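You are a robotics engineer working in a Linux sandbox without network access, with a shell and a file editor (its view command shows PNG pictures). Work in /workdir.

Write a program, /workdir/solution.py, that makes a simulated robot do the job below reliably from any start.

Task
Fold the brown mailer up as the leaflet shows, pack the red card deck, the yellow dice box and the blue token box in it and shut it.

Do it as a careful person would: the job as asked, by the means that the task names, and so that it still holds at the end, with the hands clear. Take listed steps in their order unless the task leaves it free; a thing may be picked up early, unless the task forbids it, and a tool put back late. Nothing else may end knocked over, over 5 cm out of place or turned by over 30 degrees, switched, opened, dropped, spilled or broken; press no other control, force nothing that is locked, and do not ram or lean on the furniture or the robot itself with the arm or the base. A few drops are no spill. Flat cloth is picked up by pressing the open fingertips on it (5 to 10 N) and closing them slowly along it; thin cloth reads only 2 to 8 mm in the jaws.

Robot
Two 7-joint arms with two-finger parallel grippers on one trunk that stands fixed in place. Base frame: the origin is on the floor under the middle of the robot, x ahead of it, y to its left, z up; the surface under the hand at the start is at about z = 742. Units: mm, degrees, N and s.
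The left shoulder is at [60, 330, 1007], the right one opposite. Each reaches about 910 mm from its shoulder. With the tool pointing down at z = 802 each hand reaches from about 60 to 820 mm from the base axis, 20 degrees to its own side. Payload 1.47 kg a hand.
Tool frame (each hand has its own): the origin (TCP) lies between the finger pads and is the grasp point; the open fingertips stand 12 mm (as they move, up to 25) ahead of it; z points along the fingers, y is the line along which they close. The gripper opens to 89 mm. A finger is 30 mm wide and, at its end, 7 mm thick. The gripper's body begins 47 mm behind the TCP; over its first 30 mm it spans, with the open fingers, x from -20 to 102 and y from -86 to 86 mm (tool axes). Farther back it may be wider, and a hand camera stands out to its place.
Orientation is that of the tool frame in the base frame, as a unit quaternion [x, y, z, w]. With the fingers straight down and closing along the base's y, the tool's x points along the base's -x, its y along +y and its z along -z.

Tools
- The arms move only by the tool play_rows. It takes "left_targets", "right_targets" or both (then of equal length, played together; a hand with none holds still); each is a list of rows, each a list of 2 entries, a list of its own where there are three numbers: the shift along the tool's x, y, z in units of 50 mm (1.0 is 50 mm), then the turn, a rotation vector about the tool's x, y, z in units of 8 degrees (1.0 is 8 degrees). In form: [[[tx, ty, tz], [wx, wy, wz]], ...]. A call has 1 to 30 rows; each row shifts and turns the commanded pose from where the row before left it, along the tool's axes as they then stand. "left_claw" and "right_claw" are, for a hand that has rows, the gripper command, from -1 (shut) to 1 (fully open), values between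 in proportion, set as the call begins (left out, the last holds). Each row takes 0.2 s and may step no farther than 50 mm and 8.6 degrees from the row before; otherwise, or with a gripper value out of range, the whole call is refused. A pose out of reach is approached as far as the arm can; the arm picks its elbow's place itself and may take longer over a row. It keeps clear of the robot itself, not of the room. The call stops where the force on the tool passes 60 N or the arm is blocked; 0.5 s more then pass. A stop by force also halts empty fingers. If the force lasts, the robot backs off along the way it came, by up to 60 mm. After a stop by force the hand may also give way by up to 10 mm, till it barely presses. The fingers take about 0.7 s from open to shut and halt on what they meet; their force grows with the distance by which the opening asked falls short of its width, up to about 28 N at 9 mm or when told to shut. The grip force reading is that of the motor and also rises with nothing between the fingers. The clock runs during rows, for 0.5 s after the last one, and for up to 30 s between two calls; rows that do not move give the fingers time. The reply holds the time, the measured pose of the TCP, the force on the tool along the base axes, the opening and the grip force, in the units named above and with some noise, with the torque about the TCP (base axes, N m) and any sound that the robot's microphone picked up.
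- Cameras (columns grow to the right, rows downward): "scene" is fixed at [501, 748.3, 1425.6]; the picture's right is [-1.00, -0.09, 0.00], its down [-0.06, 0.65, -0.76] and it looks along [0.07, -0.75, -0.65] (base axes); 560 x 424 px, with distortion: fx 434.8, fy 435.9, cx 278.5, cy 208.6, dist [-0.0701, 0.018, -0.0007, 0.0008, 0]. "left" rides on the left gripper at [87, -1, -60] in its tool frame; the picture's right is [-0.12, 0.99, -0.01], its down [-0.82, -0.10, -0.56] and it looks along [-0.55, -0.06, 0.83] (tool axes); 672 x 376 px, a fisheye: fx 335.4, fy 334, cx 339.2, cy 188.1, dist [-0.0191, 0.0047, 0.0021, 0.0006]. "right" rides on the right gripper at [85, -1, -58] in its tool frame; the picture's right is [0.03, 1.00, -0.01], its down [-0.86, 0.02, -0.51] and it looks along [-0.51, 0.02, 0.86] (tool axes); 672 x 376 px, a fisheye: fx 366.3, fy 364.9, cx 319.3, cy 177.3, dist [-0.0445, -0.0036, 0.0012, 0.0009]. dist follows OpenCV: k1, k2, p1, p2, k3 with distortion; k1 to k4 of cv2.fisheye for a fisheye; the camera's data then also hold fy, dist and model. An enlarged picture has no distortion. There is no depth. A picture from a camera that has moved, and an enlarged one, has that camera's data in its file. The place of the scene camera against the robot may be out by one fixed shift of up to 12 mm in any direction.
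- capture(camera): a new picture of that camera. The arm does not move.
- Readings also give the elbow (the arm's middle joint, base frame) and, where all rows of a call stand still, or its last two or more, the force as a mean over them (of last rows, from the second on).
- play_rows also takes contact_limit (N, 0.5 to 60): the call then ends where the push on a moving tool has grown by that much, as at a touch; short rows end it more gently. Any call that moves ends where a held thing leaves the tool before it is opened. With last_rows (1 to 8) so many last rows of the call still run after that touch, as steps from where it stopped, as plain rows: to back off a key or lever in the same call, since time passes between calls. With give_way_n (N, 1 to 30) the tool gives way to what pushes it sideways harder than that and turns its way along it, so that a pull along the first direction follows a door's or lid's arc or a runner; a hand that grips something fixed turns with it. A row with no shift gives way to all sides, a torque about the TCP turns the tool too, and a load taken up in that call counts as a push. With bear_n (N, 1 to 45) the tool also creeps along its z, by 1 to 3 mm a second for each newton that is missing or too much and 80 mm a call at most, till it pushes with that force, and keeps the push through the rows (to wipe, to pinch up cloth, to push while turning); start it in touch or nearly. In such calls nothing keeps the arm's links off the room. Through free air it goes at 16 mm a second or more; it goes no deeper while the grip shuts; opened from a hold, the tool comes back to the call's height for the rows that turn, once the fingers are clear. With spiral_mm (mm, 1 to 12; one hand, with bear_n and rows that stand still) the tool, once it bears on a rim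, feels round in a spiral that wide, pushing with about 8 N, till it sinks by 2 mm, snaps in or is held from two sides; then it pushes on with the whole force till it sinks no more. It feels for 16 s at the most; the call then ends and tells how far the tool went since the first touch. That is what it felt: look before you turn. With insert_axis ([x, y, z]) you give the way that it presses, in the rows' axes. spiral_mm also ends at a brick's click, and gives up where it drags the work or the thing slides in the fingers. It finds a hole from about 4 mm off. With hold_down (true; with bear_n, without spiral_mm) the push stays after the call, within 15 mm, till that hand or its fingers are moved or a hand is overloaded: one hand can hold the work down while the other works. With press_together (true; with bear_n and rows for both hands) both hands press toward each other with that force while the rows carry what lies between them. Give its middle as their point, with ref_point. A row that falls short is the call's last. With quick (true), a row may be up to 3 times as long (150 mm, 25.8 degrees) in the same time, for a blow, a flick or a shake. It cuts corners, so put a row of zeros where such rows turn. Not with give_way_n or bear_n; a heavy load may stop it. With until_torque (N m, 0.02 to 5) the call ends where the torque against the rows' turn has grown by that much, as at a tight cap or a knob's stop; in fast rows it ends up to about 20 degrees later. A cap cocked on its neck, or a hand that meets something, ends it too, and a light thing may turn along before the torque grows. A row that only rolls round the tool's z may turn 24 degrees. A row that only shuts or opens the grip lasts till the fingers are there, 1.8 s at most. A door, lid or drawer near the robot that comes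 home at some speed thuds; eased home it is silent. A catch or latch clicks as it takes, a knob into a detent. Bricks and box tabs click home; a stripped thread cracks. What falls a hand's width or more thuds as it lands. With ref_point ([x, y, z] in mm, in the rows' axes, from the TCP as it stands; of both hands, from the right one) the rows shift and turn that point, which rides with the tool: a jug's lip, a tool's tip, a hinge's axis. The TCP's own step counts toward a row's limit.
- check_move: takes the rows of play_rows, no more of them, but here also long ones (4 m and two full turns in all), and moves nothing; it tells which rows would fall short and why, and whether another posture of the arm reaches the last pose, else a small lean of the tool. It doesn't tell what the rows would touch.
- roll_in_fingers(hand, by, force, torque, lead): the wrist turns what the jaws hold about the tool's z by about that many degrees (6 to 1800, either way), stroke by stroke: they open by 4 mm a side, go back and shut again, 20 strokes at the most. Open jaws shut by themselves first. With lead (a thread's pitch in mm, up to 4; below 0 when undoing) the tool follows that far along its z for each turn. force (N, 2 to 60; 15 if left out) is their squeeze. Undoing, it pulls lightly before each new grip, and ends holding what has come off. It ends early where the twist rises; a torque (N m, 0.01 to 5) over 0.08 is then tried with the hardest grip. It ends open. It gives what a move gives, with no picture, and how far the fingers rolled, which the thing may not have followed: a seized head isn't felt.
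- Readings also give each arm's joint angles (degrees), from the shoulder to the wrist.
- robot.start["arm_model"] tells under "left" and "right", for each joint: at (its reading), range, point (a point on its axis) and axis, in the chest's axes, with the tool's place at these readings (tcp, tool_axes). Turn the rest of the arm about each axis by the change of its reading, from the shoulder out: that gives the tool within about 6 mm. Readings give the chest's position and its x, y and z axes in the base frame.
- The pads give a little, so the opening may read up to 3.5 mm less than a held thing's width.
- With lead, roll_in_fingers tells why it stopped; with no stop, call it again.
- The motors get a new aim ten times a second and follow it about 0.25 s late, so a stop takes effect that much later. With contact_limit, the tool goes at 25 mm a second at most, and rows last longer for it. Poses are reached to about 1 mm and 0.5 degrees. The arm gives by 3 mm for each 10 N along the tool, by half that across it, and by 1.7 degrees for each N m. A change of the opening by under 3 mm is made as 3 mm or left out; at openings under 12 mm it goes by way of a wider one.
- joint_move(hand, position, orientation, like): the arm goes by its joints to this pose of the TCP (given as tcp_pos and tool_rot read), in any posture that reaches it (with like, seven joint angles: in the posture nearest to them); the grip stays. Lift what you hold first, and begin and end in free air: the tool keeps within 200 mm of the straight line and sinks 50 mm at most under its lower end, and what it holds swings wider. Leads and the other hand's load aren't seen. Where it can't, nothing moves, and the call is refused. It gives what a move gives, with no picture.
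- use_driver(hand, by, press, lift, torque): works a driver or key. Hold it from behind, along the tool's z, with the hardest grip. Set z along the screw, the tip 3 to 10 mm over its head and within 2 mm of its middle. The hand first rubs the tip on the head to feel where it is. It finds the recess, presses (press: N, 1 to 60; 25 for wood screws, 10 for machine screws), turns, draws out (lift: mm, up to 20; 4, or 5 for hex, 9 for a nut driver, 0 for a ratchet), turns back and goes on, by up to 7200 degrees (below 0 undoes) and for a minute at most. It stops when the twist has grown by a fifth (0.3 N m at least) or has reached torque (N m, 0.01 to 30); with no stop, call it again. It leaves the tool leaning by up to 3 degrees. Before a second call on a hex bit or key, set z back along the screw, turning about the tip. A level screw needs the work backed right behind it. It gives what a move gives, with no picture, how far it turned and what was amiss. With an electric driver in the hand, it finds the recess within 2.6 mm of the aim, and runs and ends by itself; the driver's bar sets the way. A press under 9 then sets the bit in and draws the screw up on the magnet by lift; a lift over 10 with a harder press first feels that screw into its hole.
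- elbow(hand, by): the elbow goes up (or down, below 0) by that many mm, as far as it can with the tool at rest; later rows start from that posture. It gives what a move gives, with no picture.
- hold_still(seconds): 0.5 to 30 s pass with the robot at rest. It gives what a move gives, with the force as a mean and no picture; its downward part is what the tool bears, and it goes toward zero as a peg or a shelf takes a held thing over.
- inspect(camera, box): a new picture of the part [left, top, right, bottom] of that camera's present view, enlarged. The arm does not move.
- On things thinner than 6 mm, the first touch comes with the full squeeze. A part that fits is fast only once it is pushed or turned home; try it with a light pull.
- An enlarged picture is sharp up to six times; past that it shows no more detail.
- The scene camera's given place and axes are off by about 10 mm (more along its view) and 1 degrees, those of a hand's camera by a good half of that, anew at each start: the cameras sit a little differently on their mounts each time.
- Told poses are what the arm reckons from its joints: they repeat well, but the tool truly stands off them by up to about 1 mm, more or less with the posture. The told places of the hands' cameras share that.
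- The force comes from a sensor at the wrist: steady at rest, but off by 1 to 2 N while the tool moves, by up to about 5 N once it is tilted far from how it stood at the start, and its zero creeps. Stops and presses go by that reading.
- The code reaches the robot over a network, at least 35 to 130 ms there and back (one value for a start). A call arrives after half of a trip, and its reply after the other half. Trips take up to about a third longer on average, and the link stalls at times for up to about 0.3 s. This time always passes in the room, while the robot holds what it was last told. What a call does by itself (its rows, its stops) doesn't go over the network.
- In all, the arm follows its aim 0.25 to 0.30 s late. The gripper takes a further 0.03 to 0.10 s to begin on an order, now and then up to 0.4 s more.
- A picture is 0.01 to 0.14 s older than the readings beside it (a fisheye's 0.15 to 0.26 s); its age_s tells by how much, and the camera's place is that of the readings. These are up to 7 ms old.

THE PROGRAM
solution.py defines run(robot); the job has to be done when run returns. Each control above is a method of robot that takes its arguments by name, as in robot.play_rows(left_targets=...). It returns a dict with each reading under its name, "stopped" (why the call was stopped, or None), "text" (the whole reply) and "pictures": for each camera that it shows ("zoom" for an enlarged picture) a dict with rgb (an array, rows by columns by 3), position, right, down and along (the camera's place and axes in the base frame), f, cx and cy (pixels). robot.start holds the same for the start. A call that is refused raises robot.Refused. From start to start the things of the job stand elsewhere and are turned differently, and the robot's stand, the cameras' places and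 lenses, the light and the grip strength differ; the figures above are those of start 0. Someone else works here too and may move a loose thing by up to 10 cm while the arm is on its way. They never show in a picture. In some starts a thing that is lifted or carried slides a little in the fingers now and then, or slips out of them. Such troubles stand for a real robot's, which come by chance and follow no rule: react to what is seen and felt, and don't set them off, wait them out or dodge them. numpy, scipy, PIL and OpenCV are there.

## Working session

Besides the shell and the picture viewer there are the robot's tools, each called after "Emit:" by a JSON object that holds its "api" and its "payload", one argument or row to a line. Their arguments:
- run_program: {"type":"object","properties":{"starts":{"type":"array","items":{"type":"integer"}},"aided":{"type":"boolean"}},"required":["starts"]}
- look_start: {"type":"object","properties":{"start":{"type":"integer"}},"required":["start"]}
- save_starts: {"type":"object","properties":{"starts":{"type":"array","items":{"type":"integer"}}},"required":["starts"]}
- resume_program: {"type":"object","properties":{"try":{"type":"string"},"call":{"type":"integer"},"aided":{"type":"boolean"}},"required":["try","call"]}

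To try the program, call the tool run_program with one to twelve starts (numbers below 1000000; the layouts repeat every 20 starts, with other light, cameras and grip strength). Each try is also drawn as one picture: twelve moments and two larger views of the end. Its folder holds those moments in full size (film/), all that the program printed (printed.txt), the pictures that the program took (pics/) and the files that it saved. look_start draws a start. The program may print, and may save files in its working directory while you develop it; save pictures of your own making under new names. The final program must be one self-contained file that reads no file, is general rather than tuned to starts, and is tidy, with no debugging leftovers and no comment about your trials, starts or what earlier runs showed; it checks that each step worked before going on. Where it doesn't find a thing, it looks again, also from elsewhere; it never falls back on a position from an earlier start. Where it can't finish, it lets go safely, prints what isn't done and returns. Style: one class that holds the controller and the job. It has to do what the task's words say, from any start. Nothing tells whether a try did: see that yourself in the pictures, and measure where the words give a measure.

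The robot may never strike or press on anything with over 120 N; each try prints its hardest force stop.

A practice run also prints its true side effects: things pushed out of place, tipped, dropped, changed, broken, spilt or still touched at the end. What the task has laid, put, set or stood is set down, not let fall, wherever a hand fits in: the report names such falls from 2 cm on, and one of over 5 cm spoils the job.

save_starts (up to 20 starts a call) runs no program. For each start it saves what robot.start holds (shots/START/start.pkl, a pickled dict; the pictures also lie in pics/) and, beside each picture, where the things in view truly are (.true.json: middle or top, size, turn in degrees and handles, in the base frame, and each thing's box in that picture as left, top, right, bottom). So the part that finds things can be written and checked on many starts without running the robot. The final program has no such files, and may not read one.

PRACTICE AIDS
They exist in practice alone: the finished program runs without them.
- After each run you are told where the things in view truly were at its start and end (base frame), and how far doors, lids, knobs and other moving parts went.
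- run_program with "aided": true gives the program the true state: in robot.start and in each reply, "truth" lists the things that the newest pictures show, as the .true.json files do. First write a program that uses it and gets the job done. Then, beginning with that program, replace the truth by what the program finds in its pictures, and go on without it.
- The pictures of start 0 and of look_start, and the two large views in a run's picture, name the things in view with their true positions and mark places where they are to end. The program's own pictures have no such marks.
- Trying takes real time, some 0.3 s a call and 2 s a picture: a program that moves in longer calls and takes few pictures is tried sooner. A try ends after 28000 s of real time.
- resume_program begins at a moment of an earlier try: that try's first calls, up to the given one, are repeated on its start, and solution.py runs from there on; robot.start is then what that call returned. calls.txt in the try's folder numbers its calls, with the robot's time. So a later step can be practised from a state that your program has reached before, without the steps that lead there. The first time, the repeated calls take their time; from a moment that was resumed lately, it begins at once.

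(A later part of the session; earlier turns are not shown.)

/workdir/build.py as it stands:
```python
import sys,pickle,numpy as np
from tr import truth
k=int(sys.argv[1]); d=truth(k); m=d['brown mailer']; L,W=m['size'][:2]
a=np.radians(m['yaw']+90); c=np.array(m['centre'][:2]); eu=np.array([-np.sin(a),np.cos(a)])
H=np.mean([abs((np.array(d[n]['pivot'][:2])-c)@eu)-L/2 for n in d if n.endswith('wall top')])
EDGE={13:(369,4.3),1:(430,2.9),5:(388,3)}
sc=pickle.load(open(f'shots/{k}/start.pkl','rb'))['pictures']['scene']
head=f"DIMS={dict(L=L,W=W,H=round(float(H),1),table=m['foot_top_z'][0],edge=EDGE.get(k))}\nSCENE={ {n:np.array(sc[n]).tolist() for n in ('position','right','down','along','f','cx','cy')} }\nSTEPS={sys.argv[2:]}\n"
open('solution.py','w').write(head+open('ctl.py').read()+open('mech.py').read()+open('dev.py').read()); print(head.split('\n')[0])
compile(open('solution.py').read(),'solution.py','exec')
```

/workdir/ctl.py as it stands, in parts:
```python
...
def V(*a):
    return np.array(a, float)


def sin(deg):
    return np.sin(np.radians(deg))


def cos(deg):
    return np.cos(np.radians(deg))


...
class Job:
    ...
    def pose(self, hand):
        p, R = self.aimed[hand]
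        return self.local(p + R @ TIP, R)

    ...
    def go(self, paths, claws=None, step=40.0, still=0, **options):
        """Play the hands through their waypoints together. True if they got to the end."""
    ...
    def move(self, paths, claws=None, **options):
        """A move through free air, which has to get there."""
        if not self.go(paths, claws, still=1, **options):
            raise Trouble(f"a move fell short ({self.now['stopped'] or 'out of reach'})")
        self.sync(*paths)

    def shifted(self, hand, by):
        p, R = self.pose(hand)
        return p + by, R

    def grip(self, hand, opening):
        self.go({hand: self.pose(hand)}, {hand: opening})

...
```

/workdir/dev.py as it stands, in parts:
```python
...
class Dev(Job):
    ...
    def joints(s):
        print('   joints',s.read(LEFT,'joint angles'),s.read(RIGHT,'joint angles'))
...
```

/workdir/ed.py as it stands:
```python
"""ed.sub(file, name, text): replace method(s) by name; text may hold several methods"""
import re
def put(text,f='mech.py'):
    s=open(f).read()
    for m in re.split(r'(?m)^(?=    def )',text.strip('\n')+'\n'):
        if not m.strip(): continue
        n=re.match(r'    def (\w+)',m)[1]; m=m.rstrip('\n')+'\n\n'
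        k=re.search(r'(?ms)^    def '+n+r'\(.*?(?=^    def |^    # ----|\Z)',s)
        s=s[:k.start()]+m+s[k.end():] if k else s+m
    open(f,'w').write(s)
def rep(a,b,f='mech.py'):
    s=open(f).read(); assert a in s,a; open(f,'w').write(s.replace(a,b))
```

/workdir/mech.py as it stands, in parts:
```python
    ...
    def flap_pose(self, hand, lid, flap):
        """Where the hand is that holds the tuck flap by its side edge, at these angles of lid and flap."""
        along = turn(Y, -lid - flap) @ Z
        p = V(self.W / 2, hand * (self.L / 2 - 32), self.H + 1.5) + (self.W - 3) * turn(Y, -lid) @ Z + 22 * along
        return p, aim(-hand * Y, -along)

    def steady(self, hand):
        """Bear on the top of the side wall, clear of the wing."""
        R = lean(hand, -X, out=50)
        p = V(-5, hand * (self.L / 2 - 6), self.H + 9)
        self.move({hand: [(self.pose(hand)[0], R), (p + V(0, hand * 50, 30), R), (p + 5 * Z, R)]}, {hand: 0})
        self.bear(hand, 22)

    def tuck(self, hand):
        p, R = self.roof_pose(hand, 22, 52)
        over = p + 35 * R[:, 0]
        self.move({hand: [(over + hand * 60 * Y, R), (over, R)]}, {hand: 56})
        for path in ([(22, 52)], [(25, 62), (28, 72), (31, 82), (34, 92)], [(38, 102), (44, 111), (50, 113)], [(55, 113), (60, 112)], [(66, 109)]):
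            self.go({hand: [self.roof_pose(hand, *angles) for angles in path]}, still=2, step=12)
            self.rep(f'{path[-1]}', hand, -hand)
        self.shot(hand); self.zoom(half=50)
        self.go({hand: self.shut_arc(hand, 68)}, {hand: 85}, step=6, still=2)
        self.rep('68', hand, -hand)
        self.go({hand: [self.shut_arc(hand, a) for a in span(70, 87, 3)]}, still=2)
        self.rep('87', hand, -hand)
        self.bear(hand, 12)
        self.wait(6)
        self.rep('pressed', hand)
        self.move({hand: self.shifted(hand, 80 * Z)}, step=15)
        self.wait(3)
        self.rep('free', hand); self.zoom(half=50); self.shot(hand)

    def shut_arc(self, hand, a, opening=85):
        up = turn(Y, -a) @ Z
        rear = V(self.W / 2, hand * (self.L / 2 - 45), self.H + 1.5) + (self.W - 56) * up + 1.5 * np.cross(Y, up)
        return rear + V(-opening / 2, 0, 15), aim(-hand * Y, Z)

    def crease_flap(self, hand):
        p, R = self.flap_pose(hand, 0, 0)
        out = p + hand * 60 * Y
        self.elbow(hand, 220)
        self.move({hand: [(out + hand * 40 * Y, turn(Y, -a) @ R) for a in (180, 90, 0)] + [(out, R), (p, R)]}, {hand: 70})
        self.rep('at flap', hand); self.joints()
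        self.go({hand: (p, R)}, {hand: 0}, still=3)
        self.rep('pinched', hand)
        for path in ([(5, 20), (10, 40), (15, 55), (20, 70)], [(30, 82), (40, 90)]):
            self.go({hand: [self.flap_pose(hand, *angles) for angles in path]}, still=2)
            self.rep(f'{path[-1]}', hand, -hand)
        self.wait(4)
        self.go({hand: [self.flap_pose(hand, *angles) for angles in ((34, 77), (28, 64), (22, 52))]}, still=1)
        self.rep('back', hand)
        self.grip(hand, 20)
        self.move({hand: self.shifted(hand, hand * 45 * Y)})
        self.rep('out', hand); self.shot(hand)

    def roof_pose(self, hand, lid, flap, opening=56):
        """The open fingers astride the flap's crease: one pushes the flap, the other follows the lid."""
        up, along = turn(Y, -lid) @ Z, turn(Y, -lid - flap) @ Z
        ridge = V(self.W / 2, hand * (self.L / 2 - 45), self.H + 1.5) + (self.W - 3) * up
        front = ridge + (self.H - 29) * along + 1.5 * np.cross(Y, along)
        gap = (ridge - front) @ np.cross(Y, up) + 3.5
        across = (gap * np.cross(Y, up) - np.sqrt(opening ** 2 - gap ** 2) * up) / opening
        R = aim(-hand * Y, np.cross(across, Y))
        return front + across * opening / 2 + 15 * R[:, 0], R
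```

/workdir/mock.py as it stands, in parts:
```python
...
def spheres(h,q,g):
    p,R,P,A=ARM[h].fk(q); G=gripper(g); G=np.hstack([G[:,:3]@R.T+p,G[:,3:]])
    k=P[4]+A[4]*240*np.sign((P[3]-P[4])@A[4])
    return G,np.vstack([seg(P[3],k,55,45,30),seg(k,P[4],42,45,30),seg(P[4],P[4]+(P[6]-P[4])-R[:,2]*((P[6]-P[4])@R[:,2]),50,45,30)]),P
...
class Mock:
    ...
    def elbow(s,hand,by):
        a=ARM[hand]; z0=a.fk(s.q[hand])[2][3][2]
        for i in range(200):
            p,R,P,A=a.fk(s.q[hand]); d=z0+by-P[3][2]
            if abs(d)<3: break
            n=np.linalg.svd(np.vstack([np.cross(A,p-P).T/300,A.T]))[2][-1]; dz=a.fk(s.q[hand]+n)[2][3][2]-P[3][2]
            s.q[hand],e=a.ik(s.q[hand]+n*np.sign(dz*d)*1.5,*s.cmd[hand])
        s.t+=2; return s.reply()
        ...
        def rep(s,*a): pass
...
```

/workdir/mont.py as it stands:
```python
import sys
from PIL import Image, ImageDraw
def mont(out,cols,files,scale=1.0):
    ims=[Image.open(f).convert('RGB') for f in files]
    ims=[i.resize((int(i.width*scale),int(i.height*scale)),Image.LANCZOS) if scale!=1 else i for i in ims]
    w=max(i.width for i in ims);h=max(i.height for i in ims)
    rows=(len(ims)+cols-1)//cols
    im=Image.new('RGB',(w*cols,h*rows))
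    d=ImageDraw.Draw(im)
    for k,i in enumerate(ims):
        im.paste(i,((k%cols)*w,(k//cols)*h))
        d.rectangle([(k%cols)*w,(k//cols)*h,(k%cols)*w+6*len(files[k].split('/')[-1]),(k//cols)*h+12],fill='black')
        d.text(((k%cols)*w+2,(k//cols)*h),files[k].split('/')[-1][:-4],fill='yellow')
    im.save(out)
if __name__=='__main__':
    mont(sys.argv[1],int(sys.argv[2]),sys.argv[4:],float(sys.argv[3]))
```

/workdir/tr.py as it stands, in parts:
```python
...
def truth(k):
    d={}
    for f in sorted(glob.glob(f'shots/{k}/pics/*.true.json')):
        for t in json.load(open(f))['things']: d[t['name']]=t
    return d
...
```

View /workdir/v/a.png

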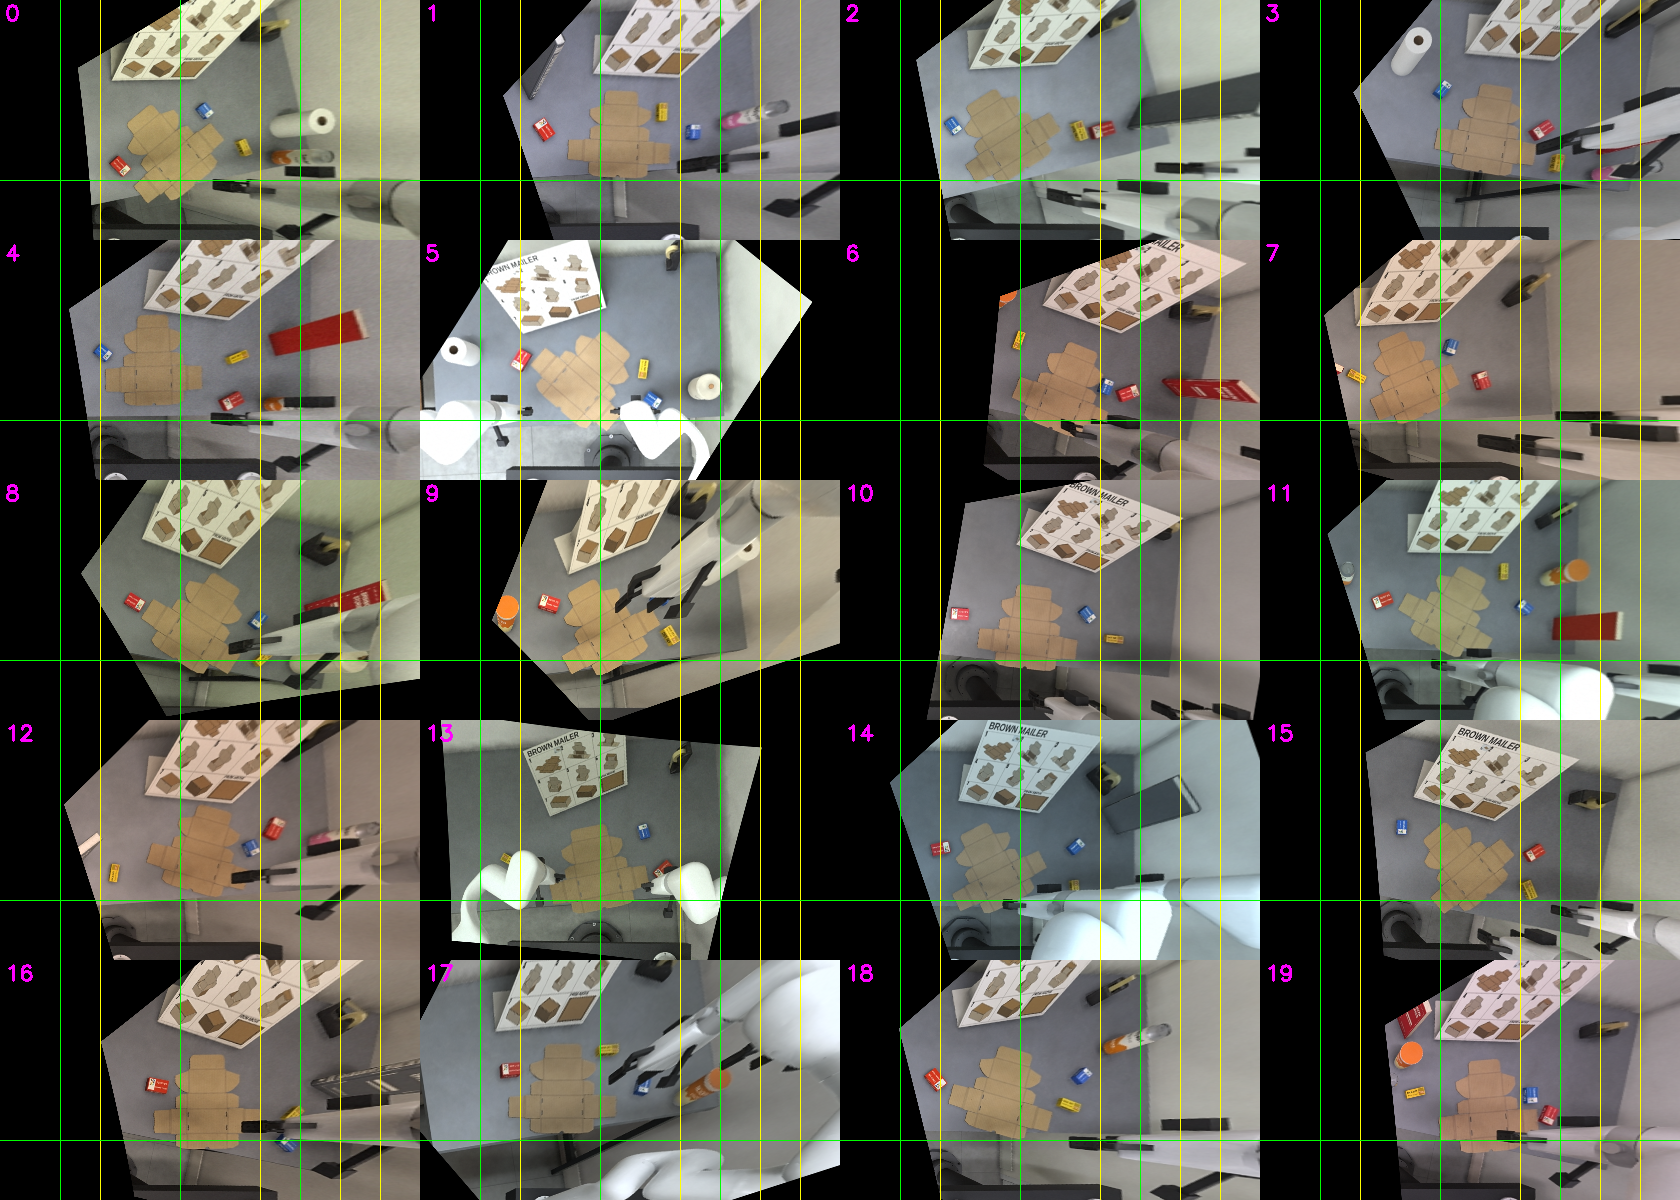

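```bash
cd /workdir
cat tr.py; cat > /tmp/g.py <<'E'
import sys; sys.path.insert(0,'/workdir')
import numpy as np
from tr import truth
np.set_printoptions(precision=1,suppress=True,linewidth=200)
d=truth(13)
for n in ('brown mailer','brown mailer inside','brown mailer left lid wing','brown mailer tuck flap','red card deck'): print(d.get(n))
for k in range(20):
    d=truth(k); m=d['brown mailer']; L,W=m['size'][:2]; a=np.radians(m['yaw']+90); c=np.array(m['centre'][:2]); A=np.array([[np.cos(a),np.sin(a)],[-np.sin(a),np.cos(a)]])
    def g(s,what,i):
        v=[abs((A@(np.array(t[what][:2])-c))[i]) if what!='size' else t['size'][i] for n,t in d.items() if n.endswith(s)]
        return np.mean(v) if v else np.nan
    sz=lambda s:f"{g(s,'size',0):.0f}x{g(s,'size',1):.0f}"
    print(k,L,W,f"H{g('wall top','pivot',1)-L/2:.1f} lidh{g(' lid','pivot',0)-W/2:.1f} lidlen{g('flap','pivot',0)-g(' lid','pivot',0):.1f}",*[f"{s.replace(' ','')}={sz(s)}" for s in('front wall','back wall','outer wall','inner wall','front ear',' lid','wing','flap')])
import mock
q=np.array([-103.4,99.2,103.6,138.2,-50.9,74.7,-131]); G,A,P=mock.spheres('right',q,0); a=np.vstack([G,A]); i=(a[:,1]-a[:,3]).argmin(); print(a[i],P)
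E
python3 /tmp/g.py
```

```text
import json,glob
def truth(k):
    d={}
    for f in sorted(glob.glob(f'shots/{k}/pics/*.true.json')):
        for t in json.load(open(f))['things']: d[t['name']]=t
    return d
if __name__=='__main__':
    names=set()
    for k in range(20):
        d=truth(k); names|=set(d)
        print(k,*[(n.split()[0],d[n]['centre'],d[n]['size'],d[n]['yaw']) for n in ['brown mailer','red card deck','yellow dice box','blue token box'] if n in d], d.get('brown mailer inside',{}).get('size'))
    print(names)
    for n,t in truth(4).items(): print(t)
{'name': 'brown mailer', 'centre': [457.0, 5.0, 735.0], 'size': [216.0, 115.0, 3.0], 'yaw': -78.0, 'tilt': 0, 'foot_top_z': [734.0, 737.0], 'box': [257, 234, 356, 306]}
{'name': 'brown mailer inside', 'top': [461.0, 6.0, 737.0], 'size': [172.0, 88.0], 'yaw': -78.0}
{'name': 'brown mailer left lid wing', 'centre': [608.0, 161.0, 735.0], 'handles': [[613.0, 188.0, 735.0]], 'moves': 'turns', 'axis': [0.98, 0.21, 0.0], 'pivot': [611.0, 137.0, 735.0], 'now': 0.0, 'shut_open': [90.0, 0.0], 'box': [222, 194, 253, 233]}
None
{'name': 'red card deck', 'centre': [532.0, -316.0, 742.0], 'size': [93.0, 60.0, 17.0], 'yaw': 134.0, 'tilt': 0, 'foot_top_z': [734.0, 750.0], 'box': [412, 204, 450, 241]}Traceback (most recent call last):
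  File "/tmp/g.py", line 13, in <module>
    print(k,L,W,f"H{g('wall top','pivot',1)-L/2:.1f} lidh{g(' lid','pivot',0)-W/2:.1f} lidlen{g('flap','pivot',0)-g(' lid','pivot',0):.1f}",*[f"{s.replace(' ','')}={sz(s)}" for s in('front wall','back wall','outer wall','inner wall','front ear',' lid','wing','flap')])
                                                                                                                                                                     ~~^^^
  File "/tmp/g.py", line 12, in <lambda>
    sz=lambda s:f"{g(s,'size',0):.0f}x{g(s,'size',1):.0f}"
                   ~^^^^^^^^^^^^
  File "/tmp/g.py", line 10, in g
    v=[abs((A@(np.array(t[what][:2])-c))[i]) if what!='size' else t['size'][i] for n,t in d.items() if n.endswith(s)]
                                                                  ~^^^^^^^^
KeyError: 'size'
```

```bash
cd /workdir && cat > /tmp/g.py <<'E'
import sys,warnings; sys.path.insert(0,'/workdir'); warnings.simplefilter('ignore')
import numpy as np
from tr import truth
np.set_printoptions(precision=1,suppress=True,linewidth=200)
for k in range(20):
    d=truth(k); m=d['brown mailer']; L,W=m['size'][:2]; a=np.radians(m['yaw']+90); c=np.array(m['centre'][:2]); A=np.array([[np.cos(a),np.sin(a)],[-np.sin(a),np.cos(a)]])
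    def g(s,what,i):
        v=[abs((A@(np.array(t[what][:2])-c))[i]) for n,t in d.items() if n.endswith(s)]
        return np.mean(v) if v else np.nan
    ln=lambda s,i:2*(g(s,'centre',i)-g(s,'pivot',i))
    print(k,L,W,f"H{g('wall top','pivot',1)-L/2:.1f} lidh{g(' lid','pivot',0)-W/2:.1f} lidlen{g('flap','pivot',0)-g(' lid','pivot',0):.1f} fw{ln('front wall',0):.0f} inner{ln('inner wall',1):.0f} ear{ln('ear',1):.0f} wing{ln('wing',1):.0f} winghinge{L/2-g('wing','pivot',1):.1f} flap{ln('flap',0):.0f}")
import mock
q=np.array([-103.4,99.2,103.6,138.2,-50.9,74.7,-131]); G,A,P=mock.spheres('right',q,0); a=np.vstack([G,A]); i=(a[:,1]-a[:,3]).argmin(); print(a[i],P)
E
python3 /tmp/g.py; ls runs; ls runs/*/pics/*zoom.png | wc -l; cat geo.py | head -40
```

```text
0 199.0 121.0 H72.3 lidh71.6 lidlennan fw72 inner71 ear52 wing53 winghinge12.6 flapnan
1 194.0 108.0 H73.3 lidhnan lidlennan fw72 inner72 ear49 wingnan winghingenan flapnan
2 208.0 116.0 H65.7 lidhnan lidlennan fw65 inner64 ear52 wingnan winghingenan flapnan
3 187.0 112.0 H69.2 lidhnan lidlennan fw67 inner69 ear51 wingnan winghingenan flapnan
4 182.0 123.0 H68.5 lidhnan lidlennan fw68 inner67 ear54 wingnan winghingenan flapnan
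5 216.0 122.0 H65.7 lidhnan lidlennan fw64 inner64 ear55 wing47 winghinge11.4 flapnan
6 197.0 124.0 H68.2 lidhnan lidlennan fw66 inner67 ear55 wingnan winghingenan flapnan
7 187.0 125.0 H64.5 lidhnan lidlennan fw64 inner64 ear55 wingnan winghingenan flapnan
8 202.0 125.0 H75.0 lidh75.7 lidlennan fw75 inner75 ear55 wing58 winghinge13.3 flapnan
9 193.0 112.0 H74.5 lidh74.7 lidlennan fw73 inner73 ear50 wing56 winghinge10.8 flapnan
10 209.0 108.0 H67.6 lidhnan lidlennan fw68 inner67 ear49 wingnan winghingenan flapnan
11 188.0 107.0 H71.5 lidhnan lidlennan fw72 inner71 ear49 wingnan winghingenan flapnan
12 200.0 110.0 H69.1 lidhnan lidlennan fw69 inner67 ear49 wingnan winghingenan flapnan
13 216.0 115.0 H66.9 lidhnan lidlennan fwnan inner66 ear51 wing48 winghinge10.9 flapnan
14 195.0 108.0 H72.7 lidhnan lidlennan fw72 inner72 ear49 wingnan winghingenan flapnan
15 182.0 118.0 H65.2 lidhnan lidlennan fw64 inner64 ear52 wingnan winghingenan flapnan
16 197.0 118.0 H75.0 lidhnan lidlennan fw74 inner74 ear53 wing56 winghinge10.8 flapnan
17 208.0 110.0 H74.5 lidhnan lidlennan fw74 inner74 ear50 wingnan winghingenan flapnan
18 203.0 110.0 H71.2 lidhnan lidlennan fw69 inner70 ear49 wingnan winghingenan flapnan
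19 189.0 124.0 H72.0 lidhnan lidlennan fwnan inner71 ear55 wing54 winghinge12.0 flapnan
[  42. -625.  972.   55.] [[  60. -330. 1007.]
 [  60. -330. 1007.]
 [  -7. -611.  960.]
 [  42. -625.  972.]
 [ 357. -504. 1071.]
 [ 357. -504. 1071.]
 [ 425. -407. 1041.]]
002_start8
003_start1
004_start1
005_start1
006_start1
007_start1
008_start1
009_start1
010_start1
011_start1
012_start1
013_start1
014_start13
015_start1
016_start13
017_start13
018_start13
019_start13
020_start13
021_start13
022_start13
023_start13
024_start13
025_start13
026_start13
027_start13
028_start13
029_start13
030_start13
031_start13
032_start13
033_start13
034_start13
035_start13
036_start13
84
from tr import truth
import numpy as np
for k in range(20):
    d=truth(k); m=d['brown mailer']; a=np.radians(m['yaw']+90)
    c=np.array(m['centre'][:2]); ev=np.array([np.cos(a),np.sin(a)]); eu=np.array([-np.sin(a),np.cos(a)])
    L,W=m['size'][:2]
    def f(n,key):
        o=[]
        for s in ['left ','right ','']:
            t=d.get('brown mailer '+s+n)
            if t:
                p=np.array(t[key]).reshape(-1)[:2]-c; o.append([abs(p@eu)-L/2,abs(p@ev)-W/2])
        return np.mean(o,0).round(1) if o else np.array([np.nan]*2)
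    print(k,L,W,'top',f('wall top','pivot')[0],'in',f('inner wall','pivot')[0],f('inner wall','centre')[0],f('inner wall','handles')[0],'fw',f('front wall','centre')[1],'fe',f('front ear','pivot'),f('front ear','centre'),f('front ear','handles'),'lid',f('lid','pivot')[1],f('lid','centre')[1],'wing',f('lid wing','pivot'),f('lid wing','handles'))
```

```bash
cd /workdir
python3 - <<'E'
from ed import *
rep('''[(self.pose(hand)[0], R), (p + V(0, hand * 50, 30), R), (p + 5 * Z, R)]''','''[(p + V(-30, hand * 70, 50), R), (p + 5 * Z, R)]''')
rep('''        over = p + 35 * R[:, 0]
''','''        over = p + 35 * R[:, 0]
        self.elbow(hand, 170)
''')
put('''
    def let_go(self, hand, opening=20):
        self.grip(hand, opening)
        p, R = self.shifted(hand, -42 * self.pose(hand)[1][:, 2])
        self.move({hand: [(p, R), (p + V(-30, hand * 20, 20), R)]})
''')
E
python3 mock.py "[(500,0,0,216,115,67)]" ready "wing(1)" "steady(-1)" "crease_flap(1)" "tuck(1)"
python3 build.py 13 look "let_go(-1)" "rep('a')" "retire(-1)" "rep('b')" look "steady(-1)" "crease_flap(1)" "tuck(1)"
```

```text
wing(1)
(500, 0, 0, 216, 115, 67) 20s arms  288 |L err  -0 J2  55 J4  99 J6  41 body  66 tab  50 lim   0(J2) sw 59..113
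steady(-1)
(500, 0, 0, 216, 115, 67)  7s arms  267 |R err  -0 J2  53 J4 130 J6  56 body 140 tab  85 lim  14(J2) sw 56..104
crease_flap(1)
(500, 0, 0, 216, 115, 67) 24s arms  183 |L err  -0 J2  25 J4 111 J6  79 body 260 tab  92 lim  26(J7) sw -3..  0
tuck(1)
(500, 0, 0, 216, 115, 67) 29s arms  167 |L err  -0 J2  51 J4 122 J6  38 body 222 tab  43 lim   9(J7) sw-64..-45
DIMS={'L': 216.0, 'W': 115.0, 'H': 66.9, 'table': 734.0, 'edge': (369, 4.3)}
```

Emit:
{"api": "resume_program", "payload": {
  "try": "036_start13",
  "call": 197,
  "aided": true
}}

```text
start 13: the program ran to its end; ended at 521 s after 33 calls; force stops 0; side effects: order right side is still touched; order right roll is still touched; picture: runs/037_start13/film.png
truly, at the start (base frame, mm): brown mailer middle [457.0, 5.0, 735.0], turned -78.0 degrees; red card deck middle [532.0, -316.0, 742.0], turned 134.0 degrees; brown mailer inside top [461.0, 6.0, 737.0], turned -78.0 degrees; yellow dice box middle [571.0, 452.0, 742.0], turned 62.0 degrees; blue token box middle [725.0, -213.0, 742.0], turned 17.0 degrees; brown mailer left inner wall middle [412.0, 214.0, 735.0], turned to 0.0 degrees (shut 90.0, open 0.0); brown mailer left wall top middle [420.0, 179.0, 735.0], turned to 0.0 degrees (shut 90.0, open 0.0); brown mailer left outer wall middle [427.0, 143.0, 735.0], turned to -0.0 degrees (shut 90.0, open 0.0); brown mailer left back ear middle [517.0, 151.0, 735.0], turned to 0.0 degrees (shut 90.0, open 0.0); brown mailer left front ear middle [342.0, 113.0, 735.0], turned to -0.0 degrees (shut 90.0, open 0.0); brown mailer right front ear middle [397.0, -141.0, 735.0], turned to -0.0 degrees (shut 90.0, open 0.0); brown mailer right inner wall middle [502.0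, -205.0, 735.0], turned to 0.0 degrees (shut 90.0, open 0.0); brown mailer right wall top middle [494.0, -170.0, 735.0], turned to 0.0 degrees (shut 90.0, open 0.0); brown mailer left lid wing middle [608.0, 161.0, 735.0], turned to 0.0 degrees (shut 90.0, open 0.0); brown mailer right outer wall middle [487.0, -134.0, 735.0], turned to -0.0 degrees (shut 90.0, open 0.0); brown mailer back wall middle [546.0, 24.0, 735.0], turned to -0.0 degrees (shut 90.0, open 0.0)
truly, at the end (base frame, mm): brown mailer middle [492.0, 4.0, 735.0], turned -85.0 degrees; red card deck middle [496.0, 3.0, 745.0], turned -175.0 degrees; brown mailer inside top [497.0, 4.0, 737.0], turned -85.0 degrees; yellow dice box middle [496.0, 3.0, 778.0], turned 4.0 degrees; blue token box middle [495.0, 4.0, 762.0], turned -175.0 degrees; brown mailer right wall top middle [501.0, -101.0, 802.0], turned to 88.3 degrees (shut 90.0, open 0.0); brown mailer right lid wing middle [506.0, -92.0, 836.0], turned to 90.4 degrees (shut 90.0, open 0.0); brown mailer right outer wall middle [501.0, -104.0, 769.0], turned to 89.6 degrees (shut 90.0, open 0.0); brown mailer right inner wall middle [500.0, -97.0, 769.0], turned to 91.1 degrees (shut 90.0, open 0.0); brown mailer right front ear middle [469.0, -103.0, 767.0], turned to 89.5 degrees (shut 90.0, open 0.0); brown mailer tuck flap middle [460.0, 1.0, 896.0], turned to 58.5 degrees (shut 90.0, open 0.0); brown mailer left lid wing middle [491.0, 99.0, 836.0], turned to 93.1 degrees (shut 90.0, open 0.0); brown mailer lid middle [519.0, 6.0, 849.0], turned to 31.3 degrees (shut 90.0, open 0.0); brown mailer left wall top middle [484.0, 108.0, 802.0], turned to 89.4 degrees (shut 90.0, open 0.0); brown mailer front wall middle [435.0, -1.0, 768.0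], turned to 89.4 degrees (shut 90.0, open 0.0); brown mailer back wall middle [549.0, 8.0, 769.0], turned to 90.9 degrees (shut 90.0, open 0.0)
truly, parts that move: brown mailer left inner wall turns from 90 (shut) to 0 (open) degrees: 0 at the start, 0 to 90 on the way, 90 at the end; brown mailer left wall top turns from 90 (shut) to 0 (open) degrees: 0 at the start, 0 to 89.5 on the way, 89.4 at the end; brown mailer left outer wall turns from 90 (shut) to 0 (open) degrees: -0 at the start, -0 to 89.6 on the way, 89.6 at the end; brown mailer left back ear turns from 90 (shut) to 0 (open) degrees: 0 at the start, 0 to 89.5 on the way, 89.5 at the end; brown mailer left front ear turns from 90 (shut) to 0 (open) degrees: -0 at the start, -0 to 89.5 on the way, 89.5 at the end; brown mailer right front ear turns from 90 (shut) to 0 (open) degrees: -0 at the start, -0 to 90.1 on the way, 89.5 at the end; brown mailer right inner wall turns from 90 (shut) to 0 (open) degrees: 0 at the start, 0 to 108.1 on the way, 91.1 at the end; brown mailer right wall top turns from 90 (shut) to 0 (open) degrees: 0 at the start, 0 to 89.2 on the way, 88.3 at the end
 1. -1.  1.] 1.0 t0
== look after call 3
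== steady(-1) after call 3
== crease_flap(1) after call 5
[7 473s] at flap l:[ 57.   75.4 201.6] f[-0.5 -0.4  0.1] o70 LLW=94 LWT=90 L=-1 RWT=88 TF=1 M=[0. 0. 1.] 1.0 t0
   joints [ -6.3  30.    4.7 115.5  87.9  88.8  35. ] [ -73.1  100.7   82.8  128.6  -68.3   51.2 -137.3]
[8 475s] pinched l:[ 57.6  76.8 202.7] f[-0.4 -0.5  0.3] o3 LLW=94 LWT=90 RWT=88 M=[0. 0. 1.] 1.0 t0
[9 479s] (20, 70) l:[ -2.9  77.2 174.5] f[-1.   1.3  3.2] o3 r:[  -4.4 -101.3   70.7] f[-2.5  0.5 21.3] o0 LLW=94 LWT=90 L=18 RWT=88 TF=70 M=[0. 0. 1.] 1.0 t0
[10 481s] (40, 90) l:[-34.7  76.6 135.8] f[-4.6  0.4  0.5] o3 r:[  -2.9 -102.3   70.9] f[-0.5  0.3 20.8] o0 LLW=93 LWT=90 L=45 RWT=88 TF=82 M=[ 3.  -0.1  2. ] 0.0 t1
[12 488s] back l:[ -5.6  76.6 178.4] f[-0.6  0.4  0.1] o3 LLW=93 LWT=90 L=23 RWT=88 TF=50 M=[ 2. -0.  1.] 0.0 t0
[14 490s] out l:[ -5.4 121.8 178.6] f[-0.5 -0.4  0.3] o20 LLW=93 LWT=90 L=23 RWT=88 TF=47 M=[ 2. -0.  1.] 0.0 t0
== tuck(1) after call 15
[18 497s] (22, 52) l:[ 11.7  62.5 182.1] f[-0.9 -0.3  0.9] o56 r:[  -2.6 -102.2   70.9] f[ 0.6  1.  20.8] o0 LLW=93 LWT=90 L=23 RWT=88 TF=47 M=[ 2. -0.  1.] 0.0 t0
[19 498s] (34, 92) l:[ -7.8  62.6 151.7] f[-3.4  1.1  3.9] o57 r:[  -2.6 -102.2   70.9] f[ 0.7  1.  20.6] o0 LLW=93 LWT=90 L=36 RWT=88 TF=84 M=[ 2. -0.  1.] 0.0 t0
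[20 500s] (50, 113) l:[-15.7  62.9 121.7] f[-4.2  1.1  3.8] o57 r:[  -2.6 -102.2   70.9] f[ 0.7  1.  20.6] o0 LLW=93 LWT=90 L=51 RWT=88 TF=104 M=[ 2. -0.  1.] 0.0 t0
[21 502s] (60, 112) l:[-24.3  62.4 110.5] f[-3.3  1.   5.1] o56 r:[  -2.6 -102.2   70.9] f[ 0.7  1.  20.5] o0 LLW=93 LWT=90 L=59 RWT=88 TF=104 M=[ 2. -0.  1.] 0.0 t0
[22 503s] (66, 109) l:[-28.8  61.8 107.7] f[-0.1  0.8 14.8] o58 r:[  -2.6 -102.3   70.9] f[ 0.8  1.  20.5] o0 LLW=93 LWT=89 L=57 RWT=88 TF=105 M=[ 2. -0.  1.] 0.0 t0
[25 505s] 68 l:[-33.4  62.  116.5] f[ 8.7 -3.3 20. ] o90 r:[  -3.8 -102.1   70.2] f[-1.1  0.2 21.3] o0 LLW=93 LWT=89 RLW=90 RWT=88 TF=79 M=[-1.  2.  1.] 1.0 t0
[26 507s] 87 l:[-37.6  61.8 109.7] f[ 4.7  3.5 41.3] o90 r:[  -3.8 -102.1   70.2] f[-0.6 -0.3 20.5] o0 LLW=93 LWT=89 RLW=90 RWT=88 TF=78 M=[-2.  2.  1.] 1.0 t0
[28 515s] pressed l:[-37.7  63.5 118.9] f[ 8.  -3.2 12.4] o90 LLW=93 LWT=89 RLW=90 RWT=88 TF=79 M=[-4.9  3.1  1. ] 2.0 t0
   # 29 ['stopped in row 4 (left hand): the held thing left the tool; the commanded pose is now the measured one']
[31 521s] free l:[-37.6  62.6 197.7] f[-0.6 -0.3  0.3] o84 LLW=93 LWT=89 L=31 RLW=90 RWT=88 TF=58 M=[-9.9  5.2  1. ] 5.0 t0
```

```bash
cd /workdir && python3 mont.py v/a.png 3 0.9 $(ls runs/037_start13/pics/*.png | head -3)
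```

```text
(no output)
```

View /workdir/v/a.png

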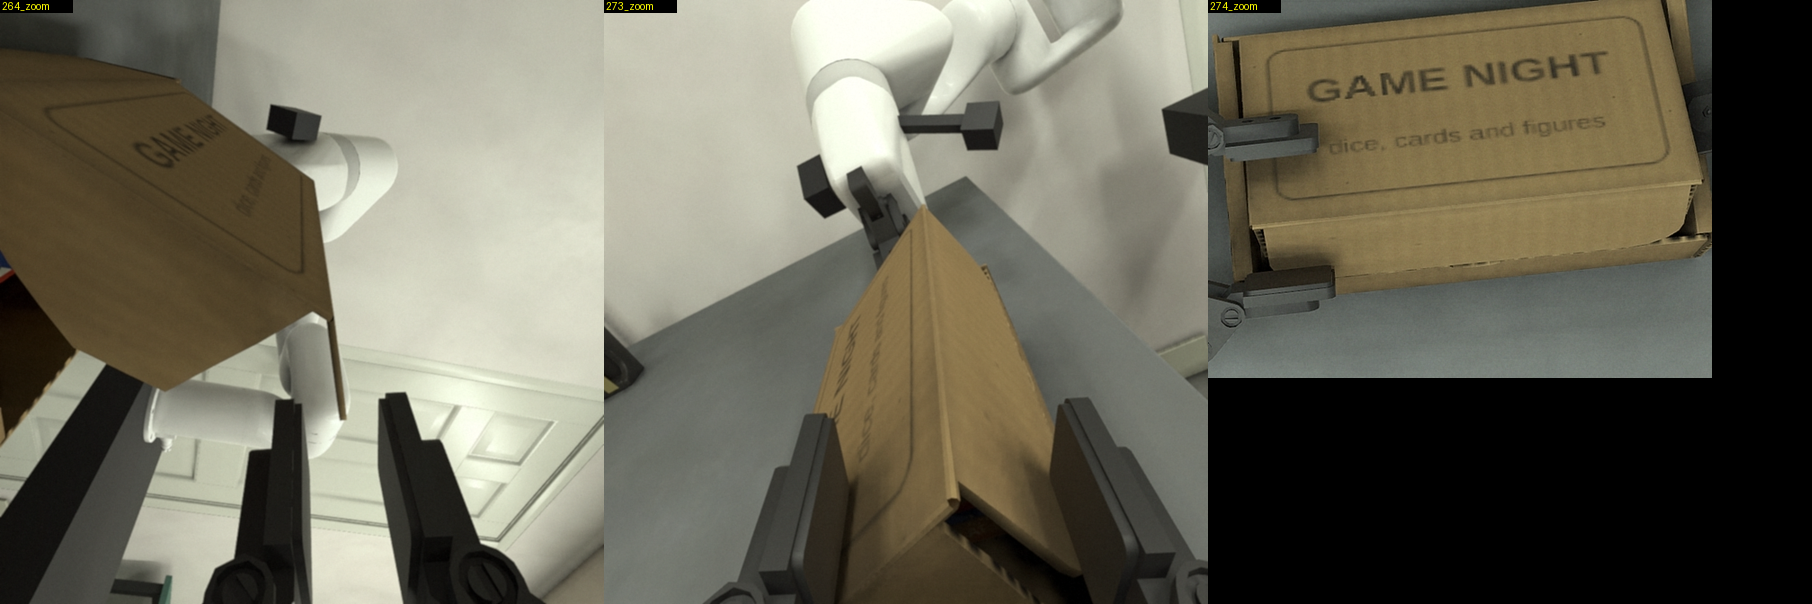

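```bash
cd /workdir && python3 - <<'E'
from ed import *
rep('''(self.W - 3) * turn''','''(self.W - 4.5) * turn''')
rep('''(self.W - 3) * up''','''(self.W - 4.5) * up''')
rep('''[(30, 82), (40, 90)]''','''[(30, 78), (40, 82)]''')
rep('''((34, 77), (28, 64), (22, 52))''','''((34, 70), (28, 58), (22, 47))''')
rep('''hand * (self.L / 2 - 32)''','''hand * (self.L / 2 - 29)''')
rep('''[(38, 102), (44, 111), (50, 113)], [(55, 113), (60, 112)], [(66, 109)]''','''[(38, 102), (44, 111), (50, 118)], [(55, 118), (60, 117)], [(66, 113)]''')
rep('''        self.elbow(hand, 170)
''','')
rep('''        self.go({hand: self.shut_arc(hand, 68)}''','''        print([self.robot.truth[n] for n in ('lid','tuck flap','brown mailer')]); self.joints()
        self.go({hand: self.shut_arc(hand, 68)}''')
E
python3 build.py 13 look "let_go(-1)" "retire(-1)" look "steady(-1)" "crease_flap(1)" look "elbow(1,170)" "tuck(1)" "s.move({-1:s.shifted(-1,V(0,-30,50))})" "wait(20)" "rep('end')"
```

```text
DIMS={'L': 216.0, 'W': 115.0, 'H': 66.9, 'table': 734.0, 'edge': (369, 4.3)}
```

Emit:
{"api": "resume_program", "payload": {
  "try": "036_start13",
  "call": 197,
  "aided": true
}}

```text
start 13: the program ran to its end; ended at 543 s after 35 calls; force stops 0; side effects: none; picture: runs/038_start13/film.png
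truly, at the start (base frame, mm): brown mailer middle [457.0, 5.0, 735.0], turned -78.0 degrees; red card deck middle [532.0, -316.0, 742.0], turned 134.0 degrees; brown mailer inside top [461.0, 6.0, 737.0], turned -78.0 degrees; yellow dice box middle [571.0, 452.0, 742.0], turned 62.0 degrees; blue token box middle [725.0, -213.0, 742.0], turned 17.0 degrees; brown mailer left inner wall middle [412.0, 214.0, 735.0], turned to 0.0 degrees (shut 90.0, open 0.0); brown mailer left wall top middle [420.0, 179.0, 735.0], turned to 0.0 degrees (shut 90.0, open 0.0); brown mailer left outer wall middle [427.0, 143.0, 735.0], turned to -0.0 degrees (shut 90.0, open 0.0); brown mailer left back ear middle [517.0, 151.0, 735.0], turned to 0.0 degrees (shut 90.0, open 0.0); brown mailer left front ear middle [342.0, 113.0, 735.0], turned to -0.0 degrees (shut 90.0, open 0.0); brown mailer right front ear middle [397.0, -141.0, 735.0], turned to -0.0 degrees (shut 90.0, open 0.0); brown mailer right inner wall middle [502.0, -205.0, 735.0], turned to 0.0 degrees (shut 90.0, open 0.0); brown mailer right wall top middle [494.0, -170.0, 735.0], turned to 0.0 degrees (shut 90.0, open 0.0); brown mailer left lid wing middle [608.0, 161.0, 735.0], turned to 0.0 degrees (shut 90.0, open 0.0); brown mailer right outer wall middle [487.0, -134.0, 735.0], turned to -0.0 degrees (shut 90.0, open 0.0); brown mailer back wall middle [546.0, 24.0, 735.0], turned to -0.0 degrees (shut 90.0, open 0.0)
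truly, at the end (base frame, mm): brown mailer middle [491.0, 1.0, 735.0], turned -85.0 degrees; red card deck middle [494.0, 0.0, 745.0], turned -175.0 degrees; brown mailer inside top [495.0, 1.0, 737.0], turned -85.0 degrees; yellow dice box middle [494.0, 0.0, 778.0], turned 5.0 degrees; blue token box middle [493.0, 1.0, 762.0], turned -175.0 degrees; brown mailer right lid wing middle [506.0, -95.0, 836.0], turned to 90.4 degrees (shut 90.0, open 0.0); brown mailer right wall top middle [500.0, -104.0, 802.0], turned to 88.3 degrees (shut 90.0, open 0.0); brown mailer left lid wing middle [490.0, 96.0, 836.0], turned to 93.5 degrees (shut 90.0, open 0.0); brown mailer tuck flap middle [460.0, -2.0, 896.0], turned to 60.4 degrees (shut 90.0, open 0.0); brown mailer right outer wall middle [500.0, -107.0, 769.0], turned to 89.6 degrees (shut 90.0, open 0.0); brown mailer right inner wall middle [500.0, -100.0, 769.0], turned to 91.1 degrees (shut 90.0, open 0.0); brown mailer right front ear middle [468.0, -106.0, 767.0], turned to 89.5 degrees (shut 90.0, open 0.0); brown mailer right back ear middle [532.0, -101.0, 767.0], turned to 89.5 degrees (shut 90.0, open 0.0); brown mailer lid middle [519.0, 3.0, 850.0], turned to 31.0 degrees (shut 90.0, open 0.0); brown mailer left wall top middle [482.0, 106.0, 802.0], turned to 89.4 degrees (shut 90.0, open 0.0); brown mailer left inner wall middle [483.0, 102.0, 769.0], turned to 89.9 degrees (shut 90.0, open 0.0)
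truly, parts that move: brown mailer left inner wall turns from 90 (shut) to 0 (open) degrees: 0 at the start, 0 to 89.9 on the way, 89.9 at the end; brown mailer left wall top turns from 90 (shut) to 0 (open) degrees: 0 at the start, 0 to 89.5 on the way, 89.4 at the end; brown mailer left outer wall turns from 90 (shut) to 0 (open) degrees: -0 at the start, -0 to 89.6 on the way, 89.6 at the end; brown mailer left back ear turns from 90 (shut) to 0 (open) degrees: 0 at the start, 0 to 89.5 on the way, 89.5 at the end; brown mailer left front ear turns from 90 (shut) to 0 (open) degrees: -0 at the start, -0 to 89.5 on the way, 89.5 at the end; brown mailer right front ear turns from 90 (shut) to 0 (open) degrees: -0 at the start, -0 to 90 on the way, 89.5 at the end; brown mailer right inner wall turns from 90 (shut) to 0 (open) degrees: 0 at the start, 0 to 91.1 on the way, 91.1 at the end; brown mailer right wall top turns from 90 (shut) to 0 (open) degrees: 0 at the start, 0 to 88.3 on the way, 88.3 at the end

[14 490s] out l:[ -4.4 124.4 178.8] f[-0.4 -0.7  0.2] o20 LLW=94 LWT=90 L=23 RLW=90 RWT=88 M=[ 1. -0.  1.] 0.0 t0
== look after call 15
== elbow(1,170) after call 15
== tuck(1) after call 16
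[18 496s] (22, 52) l:[ 11.1  63.3 181.1] f[-1.   0.1  1.5] o56 r:[  -3.4 -101.8   70.7] f[-1.8  0.5 21.2] o0 LLW=94 LWT=90 L=24 RLW=90 RWT=88 TF=46 M=[0. 0. 1.] 0.0 t0
[19 498s] (34, 92) l:[ -6.9  63.2 151.3] f[-3.9  1.7  4.4] o57 r:[  -3.4 -101.8   70.8] f[-1.8  0.4 21.1] o0 LLW=94 LWT=90 L=36 RLW=90 RWT=88 TF=88 M=[0. 0. 1.] 0.0 t0
[20 500s] (50, 118) l:[-11.4  63.1 120.6] f[-4.6  2.4  3.9] o57 r:[  -3.2 -101.8   70.8] f[-1.6  0.5 21.1] o0 LLW=94 LWT=90 RLW=90 RWT=88 M=[0. 0. 1.] 0.0 t0
[21 501s] (60, 117) l:[-19.6  63.2 108.1] f[-4.1  1.1  3.1] o56 r:[  -3.1 -101.8   70.8] f[-1.6  0.6 21.1] o0 LLW=94 LWT=90 RLW=90 RWT=88 M=[0. 0. 1.] 0.0 t0
[22 502s] (66, 113) l:[-26.4  63.1  99.8] f[-3.8  1.   2.5] o56 r:[  -3.1 -101.9   70.7] f[-1.5  0.7 21. ] o0 LLW=94 LWT=90 RLW=90 RWT=88 M=[0. 0. 1.] 0.0 t0
[{'name': 'brown mailer lid', 'centre': [527.0, -1.0, 847.0], 'moves': 'turns', 'axis': [0.01, -1.0, 0.0], 'pivot': [560.0, 0.0, 802.0], 'now': 36.3, 'shut_open': [90.0, 0.0]}, {'name': 'brown mailer tuck flap', 'centre': [470.0, -1.0, 875.0], 'handles': [[452.0, -1.0, 863.0]], 'moves': 'turns', 'axis': [0.01, -1.0, 0.0], 'pivot': [495.0, -1.0, 892.0], 'now': 88.1, 'shut_open': [90.0, 0.0]}, {'name': 'brown mailer', 'centre': [503.0, -1.0, 735.0], 'size': [216.0, 115.0, 3.0], 'yaw': -90.0, 'tilt': 0, 'foot_top_z': [734.0, 737.0]}]
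   joints [ -68.5   84.9   67.5  131.6   24.4   32.7 -150.2] [ -73.2  100.6   82.6  128.7  -68.4   50.9 -137.1]
[25 504s] 68 l:[-32.9  63.2 115.2] f[ 9.3 -3.8 15.4] o90 r:[  -3.6 -102.1   69.9] f[-1.6  0.4 20.4] o0 LLW=94 LWT=90 RLW=90 RWT=88 M=[-4.  2.  1.] 2.0 t0
[26 507s] 87 l:[-36.5  63.1 108.8] f[ 7.4  3.1 38. ] o90 r:[  -3.6 -102.1   69.7] f[-0.9 -0.2 21.2] o0 LLW=94 LWT=89 RLW=90 RWT=88 M=[-4.  2.  1.] 2.0 t0
[28 515s] pressed l:[-37.7  64.9 115.3] f[ 6.8 -0.3 12.9] o90 LLW=94 LWT=89 RLW=90 RWT=88 M=[-8.  3.  1.] 3.0 t0
   # 29 ['stopped in row 4 (left hand): the held thing left the tool; the commanded pose is now the measured one']
[31 521s] free l:[-38.3  64.9 194.7] f[-0.7 -0.4  0.3] o84 LLW=94 LWT=89 L=31 RLW=90 RWT=88 TF=60 M=[-12.   4.   1.] 5.0 t0
== s.move({-1:s.shifted(-1,V(0,-30,50))}) after call 33
== wait(20) after call 34
== rep('end') after call 35
[35 543s] end LLW=94 LWT=89 L=31 RLW=90 RWT=88 TF=60 M=[-12.   2.   1.] 5.0 t0
```

```bash
cd /workdir && python3 mont.py v/a.png 3 0.9 $(ls runs/038_start13/pics/*.png | head -4| tail -2) $(ls runs/038_start13/film/* | tail -3 | head -1)
```

```text
(no output)
```

View /workdir/v/a.png

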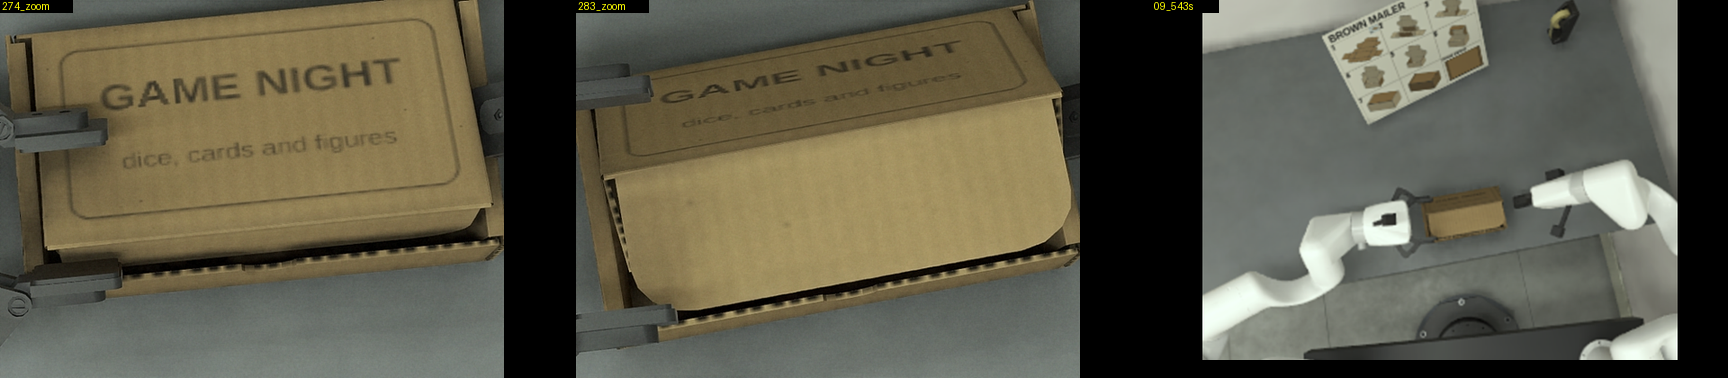

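```bash
cd /workdir && python3 - <<'E'
from ed import *
rep('''a, opening=85):''','''a, opening=56):''')
rep('''(self.W - 56) * up''','''(self.W - 48) * up''')
rep('''self.shut_arc(hand, 68)}, {hand: 85}, step=6''','''self.shut_arc(hand, 71)}, step=6''')
rep('''        print([self.robot.truth[n] for n in ('lid','tuck flap','brown mailer')]); self.joints()
''','')
E
python3 build.py 13 look "let_go(-1)" "retire(-1)" look "steady(-1)" "crease_flap(1)" look "elbow(1,170)" "tuck(1)" "s.move({-1:s.shifted(-1,V(0,-30,50))})" "wait(20)" "rep('end')"
```

```text
DIMS={'L': 216.0, 'W': 115.0, 'H': 66.9, 'table': 734.0, 'edge': (369, 4.3)}
```

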